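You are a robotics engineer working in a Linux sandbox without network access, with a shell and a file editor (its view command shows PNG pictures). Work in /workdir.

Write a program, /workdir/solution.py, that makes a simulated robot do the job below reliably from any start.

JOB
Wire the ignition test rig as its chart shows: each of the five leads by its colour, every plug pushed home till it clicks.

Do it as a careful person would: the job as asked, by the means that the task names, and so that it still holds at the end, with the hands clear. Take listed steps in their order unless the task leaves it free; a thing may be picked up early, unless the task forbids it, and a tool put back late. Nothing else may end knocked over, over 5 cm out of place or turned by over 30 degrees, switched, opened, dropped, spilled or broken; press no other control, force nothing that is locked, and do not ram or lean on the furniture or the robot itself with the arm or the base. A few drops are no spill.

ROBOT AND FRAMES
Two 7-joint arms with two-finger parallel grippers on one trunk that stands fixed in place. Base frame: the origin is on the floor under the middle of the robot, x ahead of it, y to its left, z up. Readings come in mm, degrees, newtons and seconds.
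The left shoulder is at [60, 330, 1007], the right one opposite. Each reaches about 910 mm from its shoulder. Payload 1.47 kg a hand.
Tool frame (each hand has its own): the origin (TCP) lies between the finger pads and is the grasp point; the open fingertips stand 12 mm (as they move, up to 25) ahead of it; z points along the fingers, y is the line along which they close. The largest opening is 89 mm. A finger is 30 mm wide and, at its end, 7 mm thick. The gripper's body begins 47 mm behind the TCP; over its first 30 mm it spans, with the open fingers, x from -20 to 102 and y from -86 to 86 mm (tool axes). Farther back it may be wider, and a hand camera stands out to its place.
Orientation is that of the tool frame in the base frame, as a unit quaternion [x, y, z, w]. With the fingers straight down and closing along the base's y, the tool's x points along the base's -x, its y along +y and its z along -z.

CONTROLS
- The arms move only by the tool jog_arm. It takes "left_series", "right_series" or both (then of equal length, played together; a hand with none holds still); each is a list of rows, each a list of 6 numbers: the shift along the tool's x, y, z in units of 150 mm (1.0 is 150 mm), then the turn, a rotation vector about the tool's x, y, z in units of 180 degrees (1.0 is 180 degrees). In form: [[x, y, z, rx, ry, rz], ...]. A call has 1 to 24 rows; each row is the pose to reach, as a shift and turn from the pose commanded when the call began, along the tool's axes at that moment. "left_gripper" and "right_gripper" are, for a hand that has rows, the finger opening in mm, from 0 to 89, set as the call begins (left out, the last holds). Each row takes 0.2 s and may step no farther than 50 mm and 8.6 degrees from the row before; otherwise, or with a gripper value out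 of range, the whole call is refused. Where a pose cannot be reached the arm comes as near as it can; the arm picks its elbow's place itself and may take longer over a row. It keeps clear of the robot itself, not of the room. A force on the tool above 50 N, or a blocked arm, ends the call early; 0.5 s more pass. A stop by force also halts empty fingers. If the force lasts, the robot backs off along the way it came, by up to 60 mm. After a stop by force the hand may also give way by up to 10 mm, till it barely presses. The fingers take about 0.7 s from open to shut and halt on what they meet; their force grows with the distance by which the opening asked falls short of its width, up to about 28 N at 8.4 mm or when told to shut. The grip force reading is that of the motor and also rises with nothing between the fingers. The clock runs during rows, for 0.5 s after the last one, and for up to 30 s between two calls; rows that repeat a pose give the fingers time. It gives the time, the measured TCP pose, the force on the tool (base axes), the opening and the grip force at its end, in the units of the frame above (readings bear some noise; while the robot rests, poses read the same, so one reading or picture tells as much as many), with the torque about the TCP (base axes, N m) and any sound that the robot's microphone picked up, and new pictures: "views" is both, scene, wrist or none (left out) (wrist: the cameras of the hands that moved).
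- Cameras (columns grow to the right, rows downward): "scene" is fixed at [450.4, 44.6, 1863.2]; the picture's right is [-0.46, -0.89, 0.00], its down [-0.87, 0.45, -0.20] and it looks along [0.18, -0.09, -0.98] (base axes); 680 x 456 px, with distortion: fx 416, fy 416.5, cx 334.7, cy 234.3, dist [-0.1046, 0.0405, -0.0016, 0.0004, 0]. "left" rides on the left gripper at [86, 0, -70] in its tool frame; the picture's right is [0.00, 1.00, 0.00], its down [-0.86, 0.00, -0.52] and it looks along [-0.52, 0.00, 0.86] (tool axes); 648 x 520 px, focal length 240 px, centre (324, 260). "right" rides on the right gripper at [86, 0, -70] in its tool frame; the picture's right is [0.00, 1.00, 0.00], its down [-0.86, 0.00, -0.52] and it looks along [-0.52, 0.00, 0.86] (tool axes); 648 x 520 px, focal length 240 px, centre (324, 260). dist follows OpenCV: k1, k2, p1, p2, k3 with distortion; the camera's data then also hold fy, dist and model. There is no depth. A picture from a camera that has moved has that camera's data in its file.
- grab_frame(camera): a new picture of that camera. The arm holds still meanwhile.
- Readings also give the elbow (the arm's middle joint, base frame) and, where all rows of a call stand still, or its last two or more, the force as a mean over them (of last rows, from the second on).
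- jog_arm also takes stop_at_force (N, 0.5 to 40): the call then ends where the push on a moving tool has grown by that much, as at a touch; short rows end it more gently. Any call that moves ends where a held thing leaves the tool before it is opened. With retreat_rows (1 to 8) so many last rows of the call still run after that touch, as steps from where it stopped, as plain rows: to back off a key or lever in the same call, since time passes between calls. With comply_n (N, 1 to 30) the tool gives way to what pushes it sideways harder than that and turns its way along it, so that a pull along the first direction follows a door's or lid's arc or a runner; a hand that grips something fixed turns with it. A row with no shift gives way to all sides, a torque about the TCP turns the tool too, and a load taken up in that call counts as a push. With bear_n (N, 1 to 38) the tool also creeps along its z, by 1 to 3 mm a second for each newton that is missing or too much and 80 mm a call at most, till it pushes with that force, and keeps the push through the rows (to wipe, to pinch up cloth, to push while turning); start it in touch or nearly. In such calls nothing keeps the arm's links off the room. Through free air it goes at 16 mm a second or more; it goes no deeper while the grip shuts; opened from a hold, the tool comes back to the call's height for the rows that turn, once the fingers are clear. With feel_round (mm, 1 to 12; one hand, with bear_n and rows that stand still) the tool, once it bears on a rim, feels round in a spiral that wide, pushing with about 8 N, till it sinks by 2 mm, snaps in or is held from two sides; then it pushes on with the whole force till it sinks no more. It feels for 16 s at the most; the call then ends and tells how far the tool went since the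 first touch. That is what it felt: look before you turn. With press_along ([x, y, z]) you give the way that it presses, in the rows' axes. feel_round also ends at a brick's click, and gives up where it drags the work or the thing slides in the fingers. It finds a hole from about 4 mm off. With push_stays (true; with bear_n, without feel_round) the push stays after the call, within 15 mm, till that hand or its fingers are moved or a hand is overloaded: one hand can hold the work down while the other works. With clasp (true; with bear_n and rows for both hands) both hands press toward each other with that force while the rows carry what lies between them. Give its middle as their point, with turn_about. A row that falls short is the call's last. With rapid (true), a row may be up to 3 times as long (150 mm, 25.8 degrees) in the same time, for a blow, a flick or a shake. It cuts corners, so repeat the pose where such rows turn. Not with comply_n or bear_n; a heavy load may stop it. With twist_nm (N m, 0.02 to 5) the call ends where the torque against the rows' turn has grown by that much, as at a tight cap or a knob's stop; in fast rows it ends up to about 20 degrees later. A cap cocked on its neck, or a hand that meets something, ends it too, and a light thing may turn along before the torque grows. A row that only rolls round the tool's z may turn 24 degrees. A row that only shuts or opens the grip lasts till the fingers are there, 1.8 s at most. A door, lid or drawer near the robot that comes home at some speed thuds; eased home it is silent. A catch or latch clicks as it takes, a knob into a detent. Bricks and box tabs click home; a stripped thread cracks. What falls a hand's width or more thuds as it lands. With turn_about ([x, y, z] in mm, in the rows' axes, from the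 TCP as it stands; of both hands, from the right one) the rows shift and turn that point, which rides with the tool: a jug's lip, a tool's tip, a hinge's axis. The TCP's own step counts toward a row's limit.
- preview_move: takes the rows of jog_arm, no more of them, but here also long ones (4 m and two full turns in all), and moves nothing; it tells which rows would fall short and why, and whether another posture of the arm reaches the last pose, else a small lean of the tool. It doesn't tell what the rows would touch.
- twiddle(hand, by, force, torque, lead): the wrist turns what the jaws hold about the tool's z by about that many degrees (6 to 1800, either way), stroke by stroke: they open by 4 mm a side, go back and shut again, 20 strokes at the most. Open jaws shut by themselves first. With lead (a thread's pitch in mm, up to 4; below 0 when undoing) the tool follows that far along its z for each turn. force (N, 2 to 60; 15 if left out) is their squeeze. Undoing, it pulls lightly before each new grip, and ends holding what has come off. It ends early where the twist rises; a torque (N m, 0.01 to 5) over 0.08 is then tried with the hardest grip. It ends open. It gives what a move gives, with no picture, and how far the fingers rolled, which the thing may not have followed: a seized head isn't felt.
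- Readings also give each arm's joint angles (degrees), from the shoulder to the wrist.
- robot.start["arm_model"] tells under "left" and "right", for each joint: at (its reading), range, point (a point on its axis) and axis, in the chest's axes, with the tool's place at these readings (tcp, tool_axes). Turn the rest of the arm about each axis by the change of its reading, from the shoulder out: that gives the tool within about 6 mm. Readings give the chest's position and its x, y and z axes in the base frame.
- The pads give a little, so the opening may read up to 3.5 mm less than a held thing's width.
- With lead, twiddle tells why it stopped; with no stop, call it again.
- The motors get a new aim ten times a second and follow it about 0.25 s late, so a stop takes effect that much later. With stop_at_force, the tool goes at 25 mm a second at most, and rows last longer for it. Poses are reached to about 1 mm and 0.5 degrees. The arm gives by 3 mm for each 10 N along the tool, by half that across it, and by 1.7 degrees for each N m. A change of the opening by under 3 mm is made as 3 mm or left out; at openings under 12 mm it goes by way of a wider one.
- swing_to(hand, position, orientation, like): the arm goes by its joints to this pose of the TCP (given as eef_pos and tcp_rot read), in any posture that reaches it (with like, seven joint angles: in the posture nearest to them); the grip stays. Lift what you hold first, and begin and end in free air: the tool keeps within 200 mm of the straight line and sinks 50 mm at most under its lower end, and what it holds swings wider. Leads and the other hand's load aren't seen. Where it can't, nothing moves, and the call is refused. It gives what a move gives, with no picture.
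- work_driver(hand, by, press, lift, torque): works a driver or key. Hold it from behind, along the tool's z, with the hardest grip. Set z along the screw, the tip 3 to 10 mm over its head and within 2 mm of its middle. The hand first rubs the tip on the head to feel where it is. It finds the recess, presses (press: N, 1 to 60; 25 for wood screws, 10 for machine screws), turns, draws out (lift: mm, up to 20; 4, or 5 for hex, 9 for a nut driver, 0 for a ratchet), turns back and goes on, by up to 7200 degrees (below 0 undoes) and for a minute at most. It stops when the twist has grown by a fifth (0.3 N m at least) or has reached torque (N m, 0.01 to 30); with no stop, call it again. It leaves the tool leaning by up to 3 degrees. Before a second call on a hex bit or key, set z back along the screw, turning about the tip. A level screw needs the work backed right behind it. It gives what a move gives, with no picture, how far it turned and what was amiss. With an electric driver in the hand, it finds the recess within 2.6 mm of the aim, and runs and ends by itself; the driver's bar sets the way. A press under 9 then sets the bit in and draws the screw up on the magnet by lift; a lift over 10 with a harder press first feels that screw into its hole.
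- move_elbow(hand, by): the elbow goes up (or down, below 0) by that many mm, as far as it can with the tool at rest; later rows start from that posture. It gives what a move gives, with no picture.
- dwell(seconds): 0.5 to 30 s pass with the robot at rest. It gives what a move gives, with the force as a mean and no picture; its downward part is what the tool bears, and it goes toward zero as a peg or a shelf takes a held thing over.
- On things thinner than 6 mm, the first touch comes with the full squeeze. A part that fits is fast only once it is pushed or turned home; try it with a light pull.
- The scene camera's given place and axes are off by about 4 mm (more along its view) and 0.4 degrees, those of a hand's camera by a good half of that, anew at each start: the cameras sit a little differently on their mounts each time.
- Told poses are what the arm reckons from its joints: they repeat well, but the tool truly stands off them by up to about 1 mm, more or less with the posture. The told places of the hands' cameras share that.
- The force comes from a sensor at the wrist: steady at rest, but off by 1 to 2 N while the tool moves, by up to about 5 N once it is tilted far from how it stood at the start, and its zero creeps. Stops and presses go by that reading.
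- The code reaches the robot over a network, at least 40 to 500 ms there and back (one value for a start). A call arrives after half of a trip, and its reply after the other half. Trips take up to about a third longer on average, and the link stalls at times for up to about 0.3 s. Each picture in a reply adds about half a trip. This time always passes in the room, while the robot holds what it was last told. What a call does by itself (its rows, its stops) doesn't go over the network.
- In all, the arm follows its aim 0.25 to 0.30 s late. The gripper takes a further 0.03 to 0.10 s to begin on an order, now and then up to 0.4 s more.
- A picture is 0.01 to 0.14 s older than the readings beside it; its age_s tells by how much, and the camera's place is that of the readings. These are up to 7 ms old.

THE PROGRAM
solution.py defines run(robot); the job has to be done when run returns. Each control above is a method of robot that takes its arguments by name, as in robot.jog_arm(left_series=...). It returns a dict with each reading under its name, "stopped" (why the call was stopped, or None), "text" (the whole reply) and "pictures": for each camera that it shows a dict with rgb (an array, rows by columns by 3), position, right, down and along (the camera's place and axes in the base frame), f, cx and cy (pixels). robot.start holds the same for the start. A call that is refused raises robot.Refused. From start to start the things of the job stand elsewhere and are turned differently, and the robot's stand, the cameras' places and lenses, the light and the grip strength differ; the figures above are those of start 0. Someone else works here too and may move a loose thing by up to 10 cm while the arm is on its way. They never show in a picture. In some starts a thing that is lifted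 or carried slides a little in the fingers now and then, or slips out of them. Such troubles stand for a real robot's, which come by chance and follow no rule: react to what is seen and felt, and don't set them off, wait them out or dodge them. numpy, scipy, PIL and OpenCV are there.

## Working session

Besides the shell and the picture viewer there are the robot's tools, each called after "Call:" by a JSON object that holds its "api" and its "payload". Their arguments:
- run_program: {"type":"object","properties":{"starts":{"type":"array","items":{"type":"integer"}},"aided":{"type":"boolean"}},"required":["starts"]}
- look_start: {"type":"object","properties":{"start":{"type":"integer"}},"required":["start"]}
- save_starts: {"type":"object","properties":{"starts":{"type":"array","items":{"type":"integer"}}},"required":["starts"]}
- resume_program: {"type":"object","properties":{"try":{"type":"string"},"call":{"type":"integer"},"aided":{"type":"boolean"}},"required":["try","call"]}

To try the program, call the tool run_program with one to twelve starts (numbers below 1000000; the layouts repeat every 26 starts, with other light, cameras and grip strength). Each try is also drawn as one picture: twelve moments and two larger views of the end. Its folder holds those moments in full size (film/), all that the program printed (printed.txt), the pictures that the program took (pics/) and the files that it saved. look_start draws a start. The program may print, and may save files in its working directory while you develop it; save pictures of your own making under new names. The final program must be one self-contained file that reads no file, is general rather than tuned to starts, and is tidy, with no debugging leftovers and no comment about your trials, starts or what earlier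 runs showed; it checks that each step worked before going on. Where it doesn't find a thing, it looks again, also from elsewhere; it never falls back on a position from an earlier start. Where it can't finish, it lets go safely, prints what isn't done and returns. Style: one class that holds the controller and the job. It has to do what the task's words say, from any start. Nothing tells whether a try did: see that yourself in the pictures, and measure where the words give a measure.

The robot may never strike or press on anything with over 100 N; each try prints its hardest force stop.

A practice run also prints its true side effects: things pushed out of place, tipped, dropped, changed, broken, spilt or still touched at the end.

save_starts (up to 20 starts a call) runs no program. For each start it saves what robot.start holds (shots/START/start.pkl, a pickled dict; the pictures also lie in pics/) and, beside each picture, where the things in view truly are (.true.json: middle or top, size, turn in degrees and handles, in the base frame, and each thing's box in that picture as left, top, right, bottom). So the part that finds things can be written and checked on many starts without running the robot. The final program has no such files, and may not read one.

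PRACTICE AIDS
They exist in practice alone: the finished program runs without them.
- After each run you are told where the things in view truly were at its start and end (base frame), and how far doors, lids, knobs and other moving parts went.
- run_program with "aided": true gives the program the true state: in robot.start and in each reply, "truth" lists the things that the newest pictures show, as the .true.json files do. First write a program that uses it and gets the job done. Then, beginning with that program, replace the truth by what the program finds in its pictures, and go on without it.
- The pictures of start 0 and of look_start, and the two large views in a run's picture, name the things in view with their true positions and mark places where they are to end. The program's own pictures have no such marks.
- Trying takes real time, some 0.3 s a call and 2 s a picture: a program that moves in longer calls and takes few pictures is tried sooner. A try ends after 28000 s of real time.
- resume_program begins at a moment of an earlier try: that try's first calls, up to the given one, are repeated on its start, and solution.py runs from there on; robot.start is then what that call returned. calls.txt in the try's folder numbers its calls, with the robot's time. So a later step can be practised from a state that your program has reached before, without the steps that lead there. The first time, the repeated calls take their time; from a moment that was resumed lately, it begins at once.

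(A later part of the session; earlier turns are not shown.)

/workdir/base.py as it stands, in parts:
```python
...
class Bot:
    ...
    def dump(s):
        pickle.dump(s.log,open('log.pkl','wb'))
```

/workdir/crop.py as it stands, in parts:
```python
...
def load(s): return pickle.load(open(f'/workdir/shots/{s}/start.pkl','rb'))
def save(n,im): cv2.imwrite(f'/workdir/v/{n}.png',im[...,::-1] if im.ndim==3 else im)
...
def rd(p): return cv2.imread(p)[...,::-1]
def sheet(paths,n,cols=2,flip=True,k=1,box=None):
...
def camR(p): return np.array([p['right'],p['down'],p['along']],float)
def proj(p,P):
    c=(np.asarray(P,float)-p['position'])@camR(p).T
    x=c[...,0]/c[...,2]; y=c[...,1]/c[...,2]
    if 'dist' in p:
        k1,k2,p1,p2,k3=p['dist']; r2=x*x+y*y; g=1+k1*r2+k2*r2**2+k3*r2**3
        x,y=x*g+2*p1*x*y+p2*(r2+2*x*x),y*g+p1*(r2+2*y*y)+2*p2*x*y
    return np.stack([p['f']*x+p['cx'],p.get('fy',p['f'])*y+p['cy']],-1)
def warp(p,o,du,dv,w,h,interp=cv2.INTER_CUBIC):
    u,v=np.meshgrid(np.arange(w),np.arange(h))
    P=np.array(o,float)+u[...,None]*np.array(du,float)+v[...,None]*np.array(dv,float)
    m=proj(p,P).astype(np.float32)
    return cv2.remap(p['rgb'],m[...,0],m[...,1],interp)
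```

```bash
cd /workdir; ls runs/008_start7/pics | grep png | tr '\n' ' '; cat runs/008_start7/pics/002_left.json; head -c 1500 runs/008_start22/printed.txt; cat runs/008_start7/calls.txt | cut -c1-200 | head -5; python -c "
from crop import *
import glob
sheet(sorted(glob.glob('runs/008_start1/pics/*left.png'))[1:10],'a',cols=3)
"
```

```text
000_left.png 000_right.png 000_scene.png 002_left.png 002_right.png 005_left.png 005_right.png 007_left.png 007_right.png 010_left.png 010_right.png 012_left.png 012_right.png 015_left.png 015_right.png 017_left.png 017_right.png 020_left.png 020_right.png 023_left.png 023_right.png {"position": [371.4, 169.7, 958.7], "right": [-0.0032, 1.0, -0.0042], "down": [0.5594, 0.0053, 0.8289], "along": [0.8289, 0.0003, -0.5594], "f": 239.6, "cx": 324.0, "cy": 260.0, "age_s": 0.052}t=5.2 left p=[480.9 169.5 930. ] err=[ 0.9 -0.5  0. ] rerr=[-0.1  0.2 -0.1] F=[0.1, 0.1, 0.1] T=[-0.01, 0.02, 0.01] open=88.7 g=0.0 q=[-48.1, -40.2, 71.3, 143.3, 50.0, 36.2, 168.4] stop=None
t=5.2 right p=[ 480.2 -170.   930.4] err=[0.2 0.  0.4] rerr=[-0.2 -0.1  0.1] F=[0.5, -0.4, -0.9] T=[0.06, 0.01, 0.03] open=88.7 g=0.0 q=[70.7, -19.5, -47.0, 144.0, -46.0, 33.8, -122.0] stop=None
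t=8.1 left p=[ 655.   135.1 1100.4] err=[ 0.  -0.4  0.4] rerr=[-0.2  0.1  0.3] F=[0.1, -0.1, -0.1] T=[0.0, 0.01, 0.05] open=88.7 g=0.1 q=[-75.6, -40.2, 87.1, 116.0, 56.1, 17.9, 164.5] stop=None
t=8.1 right p=[ 654.4 -124.7 1100.3] err=[-0.6 -0.2  0.3] rerr=[-0.2 -0.  -0.1] F=[1.5, -0.7, -1.4] T=[0.04, -0.03, 0.08] open=88.7 g=0.1 q=[65.4, 1.4, -46.0, 115.2, -55.9, 18.6, -113.3] stop=None
t=11.3 left p=[534.4 210.9 850.1] err=[-0.6 -0.1  0.1] rerr=[ 0.  -0.3  0. ] F=[-0.1, 0.0, 0.0] T=[0.0, -0.02, -0.01] open=88.7 g=0.1 q=[-98.1, -38.7, 104.5, 119.3, 45.2, 58.6, 162.7] stop=None
t=11.3 right p=[ 534.8 -188.9  850.2] err=[-0.2  0.1  0.2] rerr=[ 0.  -0.   0.1] F=[-0.2, -0.2, 0.1] T=[0.03, -0.02, 0.0] open=88.7 g=0.0 q=[55.4, 17.6, -40.7, 120.2, 15.5, 47.3, -174.6] stop=None
t=13.6 left p=[654.8 210.9 840.2] err=[-0.2 -0.1  0.2] rerr=[-0.1  0.2  0.1] F=[0.0, 0.1, 0.0] T=[-0.02, 0.01, 0.0] open=88.7 g=0.0 q=[-112.1, -46.1, 117.1, 109.6, 59.5, 38.7, 155.3] stop=None
t=13.6 right p=[ 654.4 -189.   840.1] err=[-0.6  0.   0.1] rerr=[ 0.  -0.  -0.1] F=[0.5, 0.1, -0.4] T=[-0.02, 0.05, 0.0] open=88.7 g=0.1 q=1 2.8 s jog_arm
2 3.8 s jog_arm
3 6.0 s jog_arm
4 7.0 s jog_arm
5 9.6 s jog_arm
```

View /workdir/v/a.png

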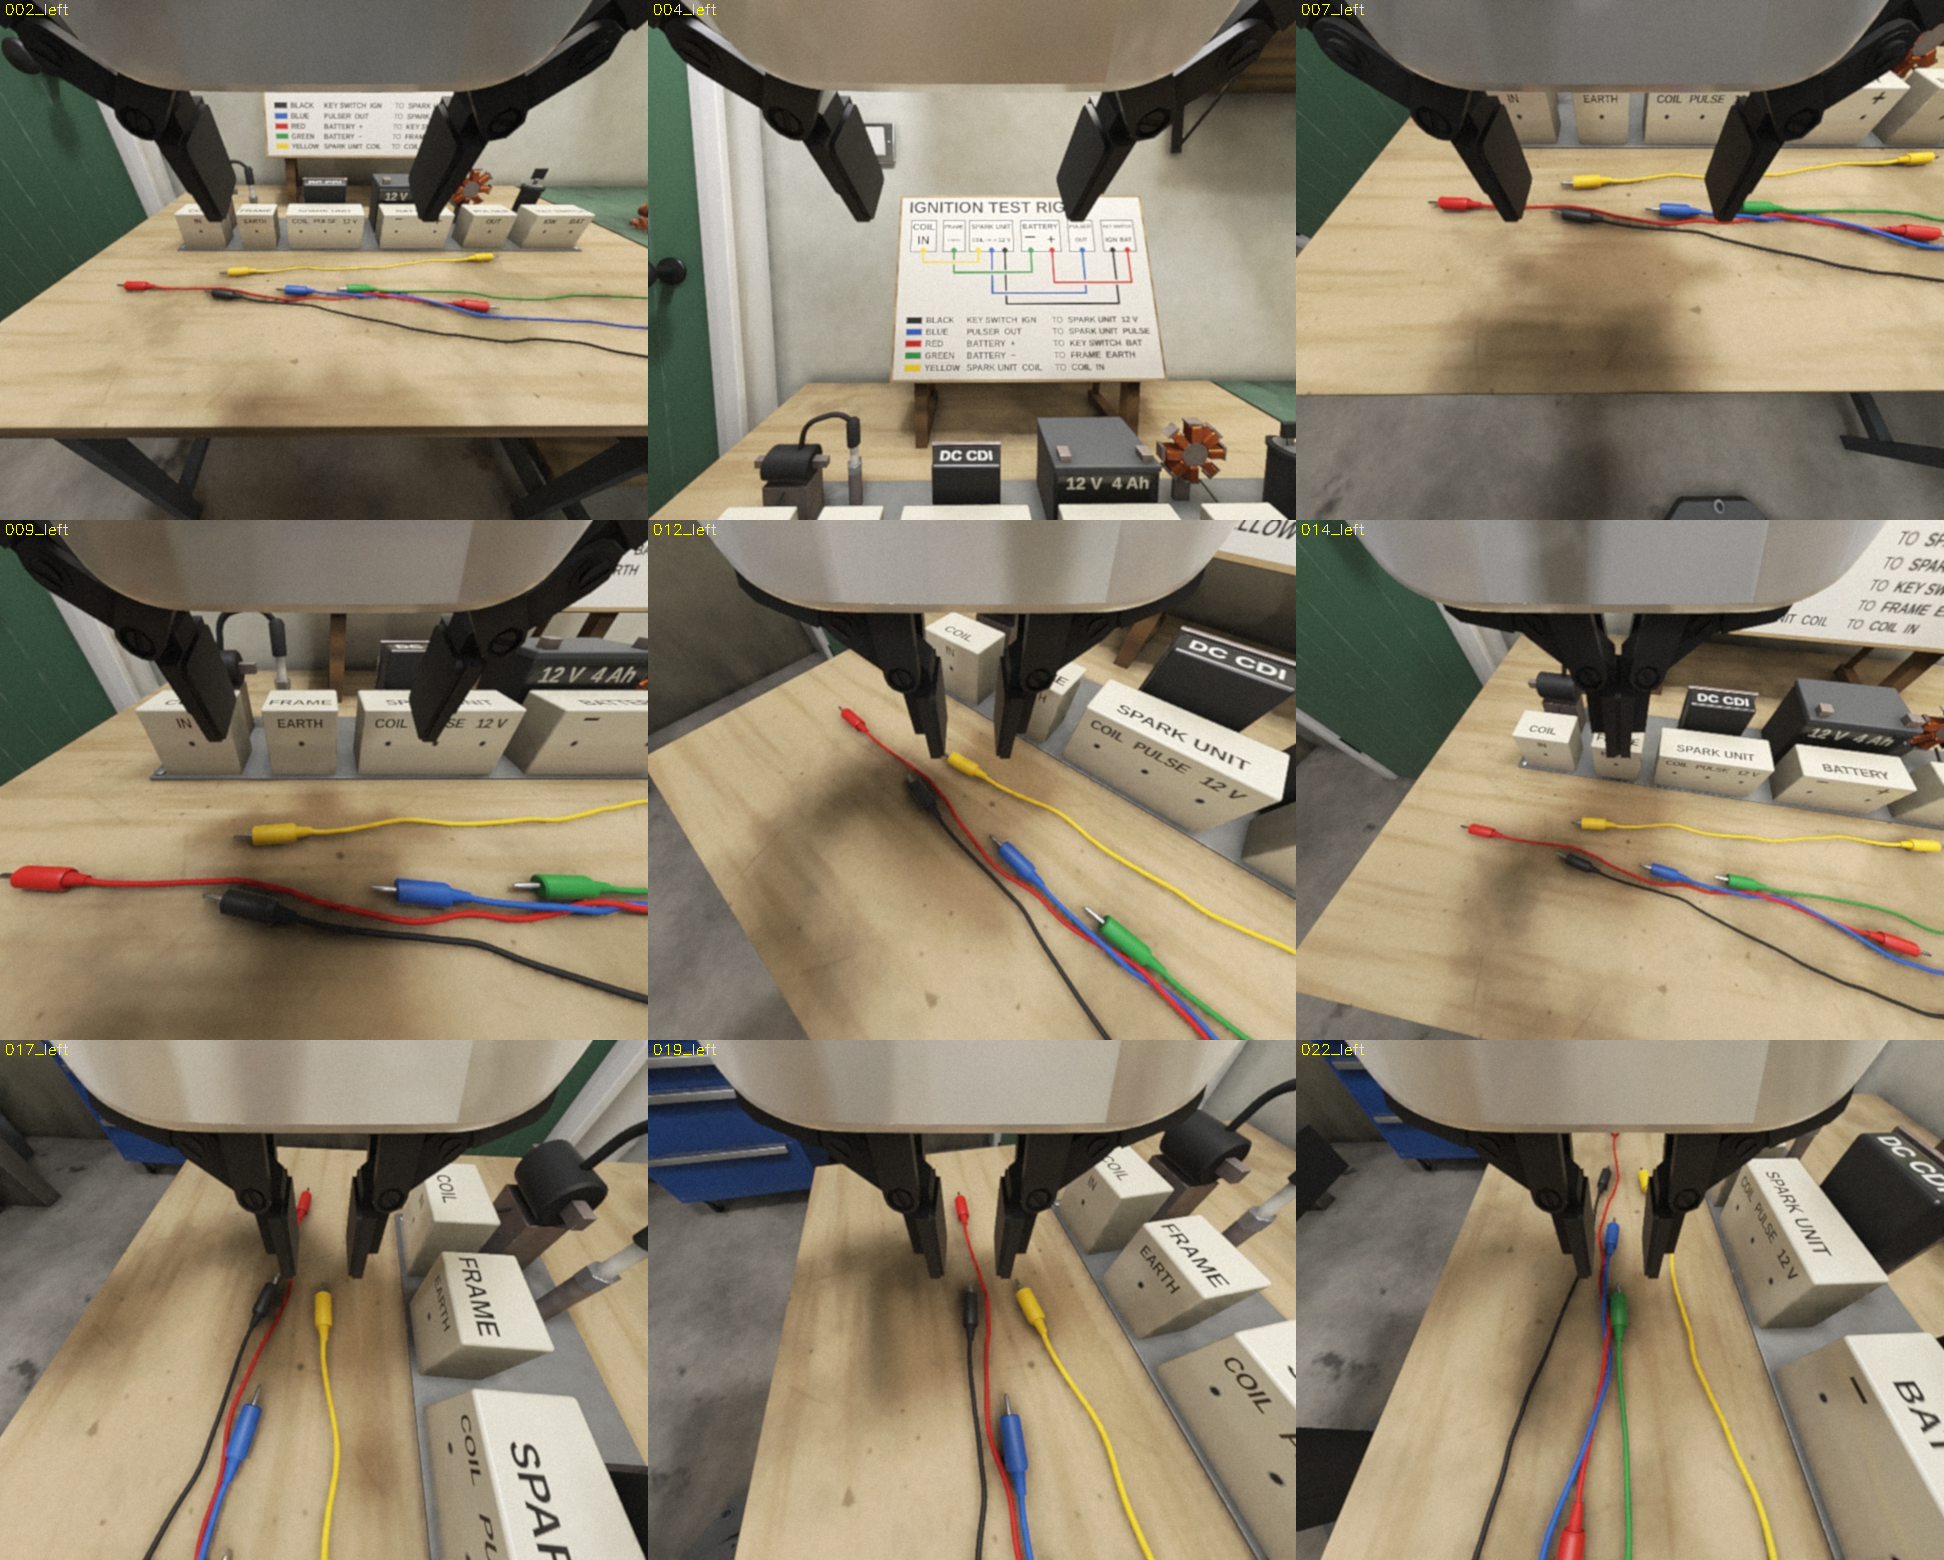

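```bash
cd /workdir; cat >> crop.py <<'E'
import json,glob
np.set_printoptions(precision=2,suppress=True,linewidth=200)
def pic(path):
    p=json.load(open(path[:-4]+'.json')); p['rgb']=np.ascontiguousarray(rd(path)); return p
def pics(run,h): return [pic(f) for f in sorted(glob.glob(f'/workdir/runs/{run}/pics/*_{h}.png'))]
def grid(ims,n,cols):
    h=max(i.shape[0] for i in ims); w=max(i.shape[1] for i in ims)
    ims=[np.pad(i if i.ndim==3 else np.dstack([i]*3),((0,h-i.shape[0]+2),(0,w-i.shape[1]+2),(0,0))) for i in ims]
    while len(ims)%cols: ims.append(np.zeros_like(ims[0]))
    save(n,np.vstack([np.hstack(ims[i:i+cols]) for i in range(0,len(ims),cols)]))
E
cat > ba1.py <<'E'
from crop import *
from scipy.optimize import least_squares
from scipy.spatial.transform import Rotation as Rot
from scipy import ndimage as ni
T=pickle.load(open('truth0.pkl','rb'))
SO=np.array([307,215,142,102,62,-16,-80,-171,-263,-307.])
def dots(rgb):
    g=np.log(rgb.astype(np.float32).mean(2)+8)
    R=[]
    SG=(1.0,1.5,2.2,3.2)
    for s in SG:
        G=cv2.GaussianBlur(g,(0,0),s)
        xx=cv2.Sobel(G,-1,2,0,ksize=1);yy=cv2.Sobel(G,-1,0,2,ksize=1);xy=cv2.Sobel(G,-1,1,1,ksize=3)/4
        R.append(((xx+yy)/2-np.sqrt(((xx-yy)/2)**2+xy**2))*s*s)
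    best=np.max(R,0)
    pk=(best==ni.maximum_filter(best,7))&(best>0.03)
    out=[]
    for v,u in zip(*np.nonzero(pk[9:-9,9:-9])):
        v+=9;u+=9
        w=rgb[v-7:v+8,u-7:u+8].astype(float).mean(2); bg=np.median(w)
        d=np.clip(bg-w-0.3*(bg-w[6:9,6:9].min()),0,None); lab,_=ni.label(d>0)
        if lab[7,7]==0: continue
        d*=lab==lab[7,7]
        if d[0].any() or d[-1].any() or d[:,0].any() or d[:,-1].any(): continue
        c=ni.center_of_mass(d); out.append((u+c[1]-7,v+c[0]-7,best[v,u]))
    return np.array(out).reshape(-1,3)
def adj(p,m):
    q=dict(p); R=camR(p); q['position']=p['position']+R.T@m[:3]
    R2=Rot.from_rotvec(np.radians(m[3:])).as_matrix()@R
    q['right'],q['down'],q['along']=R2; return q
if __name__=='__main__':
  out={}
  for s in (1,2,5,6,7,10,14,22):
    fx,cy,_=T[s]
    views=[(h,p) for h in('left','right') for i,p in enumerate(pics(f'008_start{s}',h)) if i in(1,3,4,5,6,7,8,9)]
    D=[dots(p['rgb'])[:,:2]+0.5*int(sys.argv[1]) for h,p in views]
    def socks(x): return np.c_[x[0]-np.sin(x[3])*SO,x[1]+np.cos(x[3])*SO,x[2]+0*SO]
    x=np.r_[fx,cy,777,0,np.zeros(12)]
    for it,tol in enumerate((7,4,2,1.2)):
        obs=[]; S=socks(x); M={'left':x[4:10],'right':x[10:16]}
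        for k,(h,p) in enumerate(views):
            uv=proj(adj(p,M[h]),S); z=(S-p['position'])@p['along']
            for j in range(10):
                d=np.linalg.norm(D[k]-uv[j],axis=1)
                if d.min()<tol and z[j]>30: obs.append((k,j,D[k][d.argmin()]))
        def f(x):
            S=socks(x); M={'left':x[4:10],'right':x[10:16]}
            A=[adj(p,M[h]) for h,p in views]
            return np.r_[np.concatenate([proj(A[k],S[j])-uv for k,j,uv in obs])/0.3,x[4:]/np.tile([1.5,1.5,2,.25,.25,.25],2)]
        r=least_squares(f,x,loss='soft_l1'); x=r.x
    print(s,len(obs),round(np.sqrt(np.mean(r.fun[:-12]**2))*.3,2),x[:3],round(np.degrees(x[3]),2),x[4:10],x[10:])
    res=r.fun[:-12].reshape(-1,2)*.3
    print('    ',np.array([np.mean([res[i,0] for i,o in enumerate(obs) if o[1]==j]) for j in range(10)]))
    out[s]=x
  print(np.sqrt(np.diag(np.linalg.inv(r.jac.T@r.jac))))
  pickle.dump(out,open('cal.pkl','wb'))
E
python ba1.py 0; python ba1.py 1 | grep -v '^     '
```

```text
1 72 0.22 [723.75  62.49 777.84] 0.09 [-0.54  1.69 -4.21 -0.    0.11  0.01] [-0.56  3.08 -0.81  0.11 -0.32 -0.04]
     [-0.02  0.03 -0.02  0.03  0.07  0.08  0.09  0.06 -0.07 -0.12]
2 72 0.27 [625.07 -37.03 776.58] -0.18 [ 0.39 -0.94  6.36 -0.12  0.24  0.03] [ 1.03 -1.19  2.98  0.01  0.16 -0.19]
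     [ 0.01 -0.11 -0.25 -0.14  0.01 -0.03  0.14  0.11  0.01  0.  ]
5 74 0.24 [624.48 -87.66 777.07] -0.1 [-1.96  0.74 -1.23  0.09 -0.06 -0.11] [ 0.15  0.12 -2.52  0.27 -0.18 -0.32]
     [-0.02 -0.09  0.08  0.04 -0.11 -0.19 -0.05  0.02  0.02 -0.02]
6 73 0.28 [674.27  13.56 777.65] 0.2 [-1.53  0.43 -4.58  0.03 -0.1   0.14] [-2.22 -0.21  2.72  0.12 -0.07  0.48]
     [-0.03  0.15  0.11  0.04 -0.01  0.1  -0.17 -0.14 -0.09  0.05]
7 78 0.17 [673.45 -37.12 776.95] 0.12 [-0.94 -1.1  -6.5   0.01 -0.09  0.06] [-1.06  0.31 -1.21  0.2  -0.23 -0.15]
     [ 0.05  0.07 -0.02 -0.03 -0.04  0.09  0.04 -0.03 -0.06 -0.03]
10 73 0.22 [674.26  63.19 776.13] 0.16 [-0.42  1.69 -0.81  0.24  0.16  0.11] [-0.19 -0.19  2.86  0.16  0.02  0.13]
     [-0.02 -0.06 -0.04  0.   -0.01 -0.02 -0.07  0.01 -0.07  0.01]
14 70 0.24 [624.2  112.52 778.58] -0.07 [ 1.95  5.45 -3.89 -0.08  0.09  0.01] [-2.43  2.7  -2.63 -0.04  0.2   0.01]
     [ 0.05  0.03  0.04  0.01  0.09 -0.13 -0.02  0.02 -0.02 -0.09]
22 94 0.2 [724.64  13.76 776.48] -0.01 [-0.07 -1.22 -0.73  0.18 -0.11 -0.11] [ 0.53 -0.02 -2.36  0.17 -0.1  -0.13]
     [-0.08  0.04 -0.02  0.02 -0.06  0.    0.19  0.06 -0.01 -0.06]
[0.16 0.25 0.31 0.   0.31 0.35 0.31 0.05 0.04 0.03 0.28 0.32 0.3  0.04 0.03 0.03]
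1 72 0.2 [723.78  62.43 777.91] 0.08 [-0.75  1.61 -4.14 -0.07  0.18 -0.02] [-0.94  2.86 -1.07  0.05 -0.28 -0.03]
2 72 0.26 [625.12 -37.01 776.74] -0.2 [ 0.09 -1.    6.38 -0.17  0.28  0.  ] [ 0.7  -1.36  2.72 -0.05  0.2  -0.21]
5 74 0.23 [624.49 -87.66 777.11] -0.13 [-2.23  0.63 -1.15  0.03 -0.01 -0.14] [-0.28 -0.12 -2.72  0.21 -0.15 -0.33]
6 73 0.28 [674.32  13.65 777.77] 0.2 [-1.83  0.48 -4.58 -0.05 -0.07  0.12] [-2.5  -0.37  2.44  0.06 -0.03  0.49]
7 78 0.17 [673.48 -37.1  777.06] 0.11 [-1.21 -1.12 -6.43 -0.06 -0.05  0.03] [-1.36  0.18 -1.48  0.13 -0.19 -0.16]
10 73 0.22 [674.29  63.23 776.24] 0.16 [-0.64  1.71 -0.77  0.16  0.21  0.09] [-0.47 -0.32  2.63  0.09  0.06  0.12]
14 69 0.25 [624.16 112.77 778.23] -0.04 [ 1.73  4.74 -3.78 -0.13  0.1   0.02] [-2.64  2.14 -2.43 -0.08  0.21  0.03]
22 94 0.15 [724.71  13.81 776.68] -0.02 [-0.34 -1.16 -0.73  0.11 -0.07 -0.12] [ 0.25 -0.07 -2.67  0.09 -0.06 -0.14]
[0.15 0.22 0.29 0.   0.28 0.33 0.28 0.04 0.03 0.03 0.26 0.3  0.28 0.04 0.03 0.03]
```

```bash
cd /workdir; cat > m2.py <<'E'
from ba1 import *
C=pickle.load(open('cal.pkl','rb'))
ims=[]
for s,x in C.items():
    d=load(s)
    for h,m in (('left',x[4:10]),('right',x[10:])):
        R=Rot.from_quat(d[h+'_tcp_rot']).as_matrix(); p0=d['pictures'][h]
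        cam=dict(p0); cam['position']=R.T@(np.array(p0['position'])-d[h+'_eef_pos'])
        cam['right'],cam['down'],cam['along']=camR(p0)@R
        cam=adj(cam,m); cam['cx']-=.5; cam['cy']-=.5
        P=pics(f'008_start{s}',h)
        cam['rgb']=P[8]['rgb']
        # plane x=8 of the tool: y across, z down
        im=warp(cam,(5,24,5),(0,-.125,0),(0,0,.125),384,200).copy()
        for y in (-20,-13,0,13,20): im[::3,int((24-y)*8)]=(255,0,255)
        im[160,::3]=(255,0,255)
        ims.append(im)
grid(ims,'a',4)
E
python m2.py
```

```text
(no output)
```

View /workdir/v/a.png

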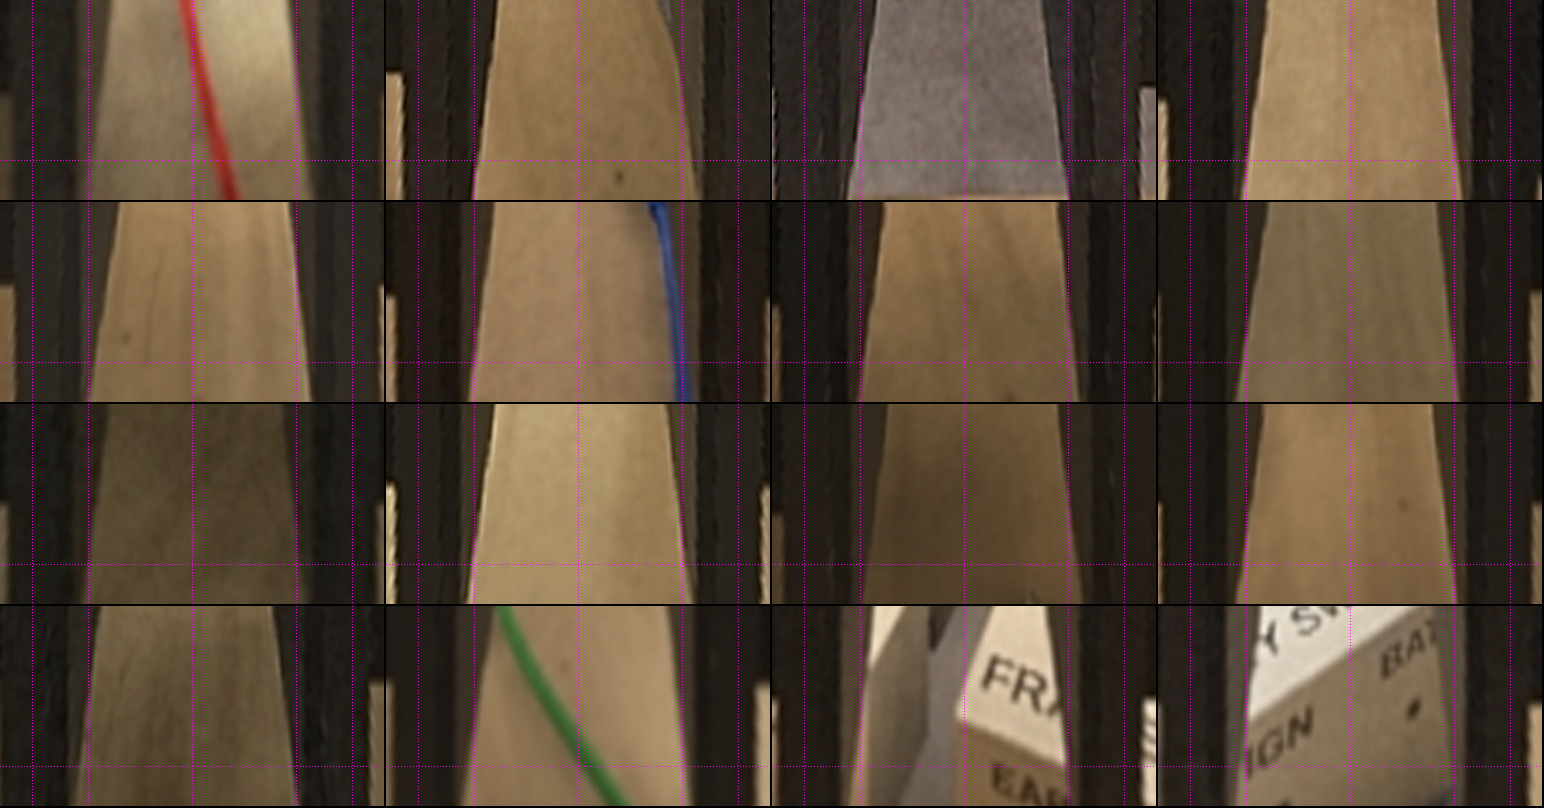

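```bash
cd /workdir; cat > m3.py <<'E'
from ba1 import *
C=pickle.load(open('cal.pkl','rb'))
ims=[]; ch=[]
for s,x in C.items():
    for h,m,y0 in (('left',x[4:10],520),('right',x[10:],80)):
        p=adj(pics(f'008_start{s}',h)[6],m); p['cx']-=.5; p['cy']-=.5
        im=warp(p,(x[0]+20,x[1]+y0,744),(0,-1.25,0),(-1.25,0,0),480,260).copy()
        ims.append(im)
        L=np.log(cv2.GaussianBlur(im,(0,0),.7).astype(np.float32)+6)[25:240,60:420].reshape(-1,3)
        a=L[:,0]-L[:,1]; b=(L[:,0]+L[:,1])/2-L[:,2]
        ok=L.mean(1)>2.5
        a0,b0=np.median(a[ok]),np.median(b[ok])
        c=np.full((260,480,3),255,np.uint8)
        u=np.clip(200+(a-a0)*120,0,479).astype(int); v=np.clip(110-(b-b0)*70,0,259).astype(int)
        c[v[ok],u[ok]]=(np.exp(L[ok])-6).clip(0,255)
        c[110,::4]=0;c[::4,200]=0
        cv2.putText(c,f'{s}{h[0]} {a0:.2f} {b0:.2f}',(3,15),0,.5,(0,0,0))
        ch.append(c)
grid(ims,'a',4); grid(ch,'b',4)
E
python m3.py
```

```text
(no output)
```

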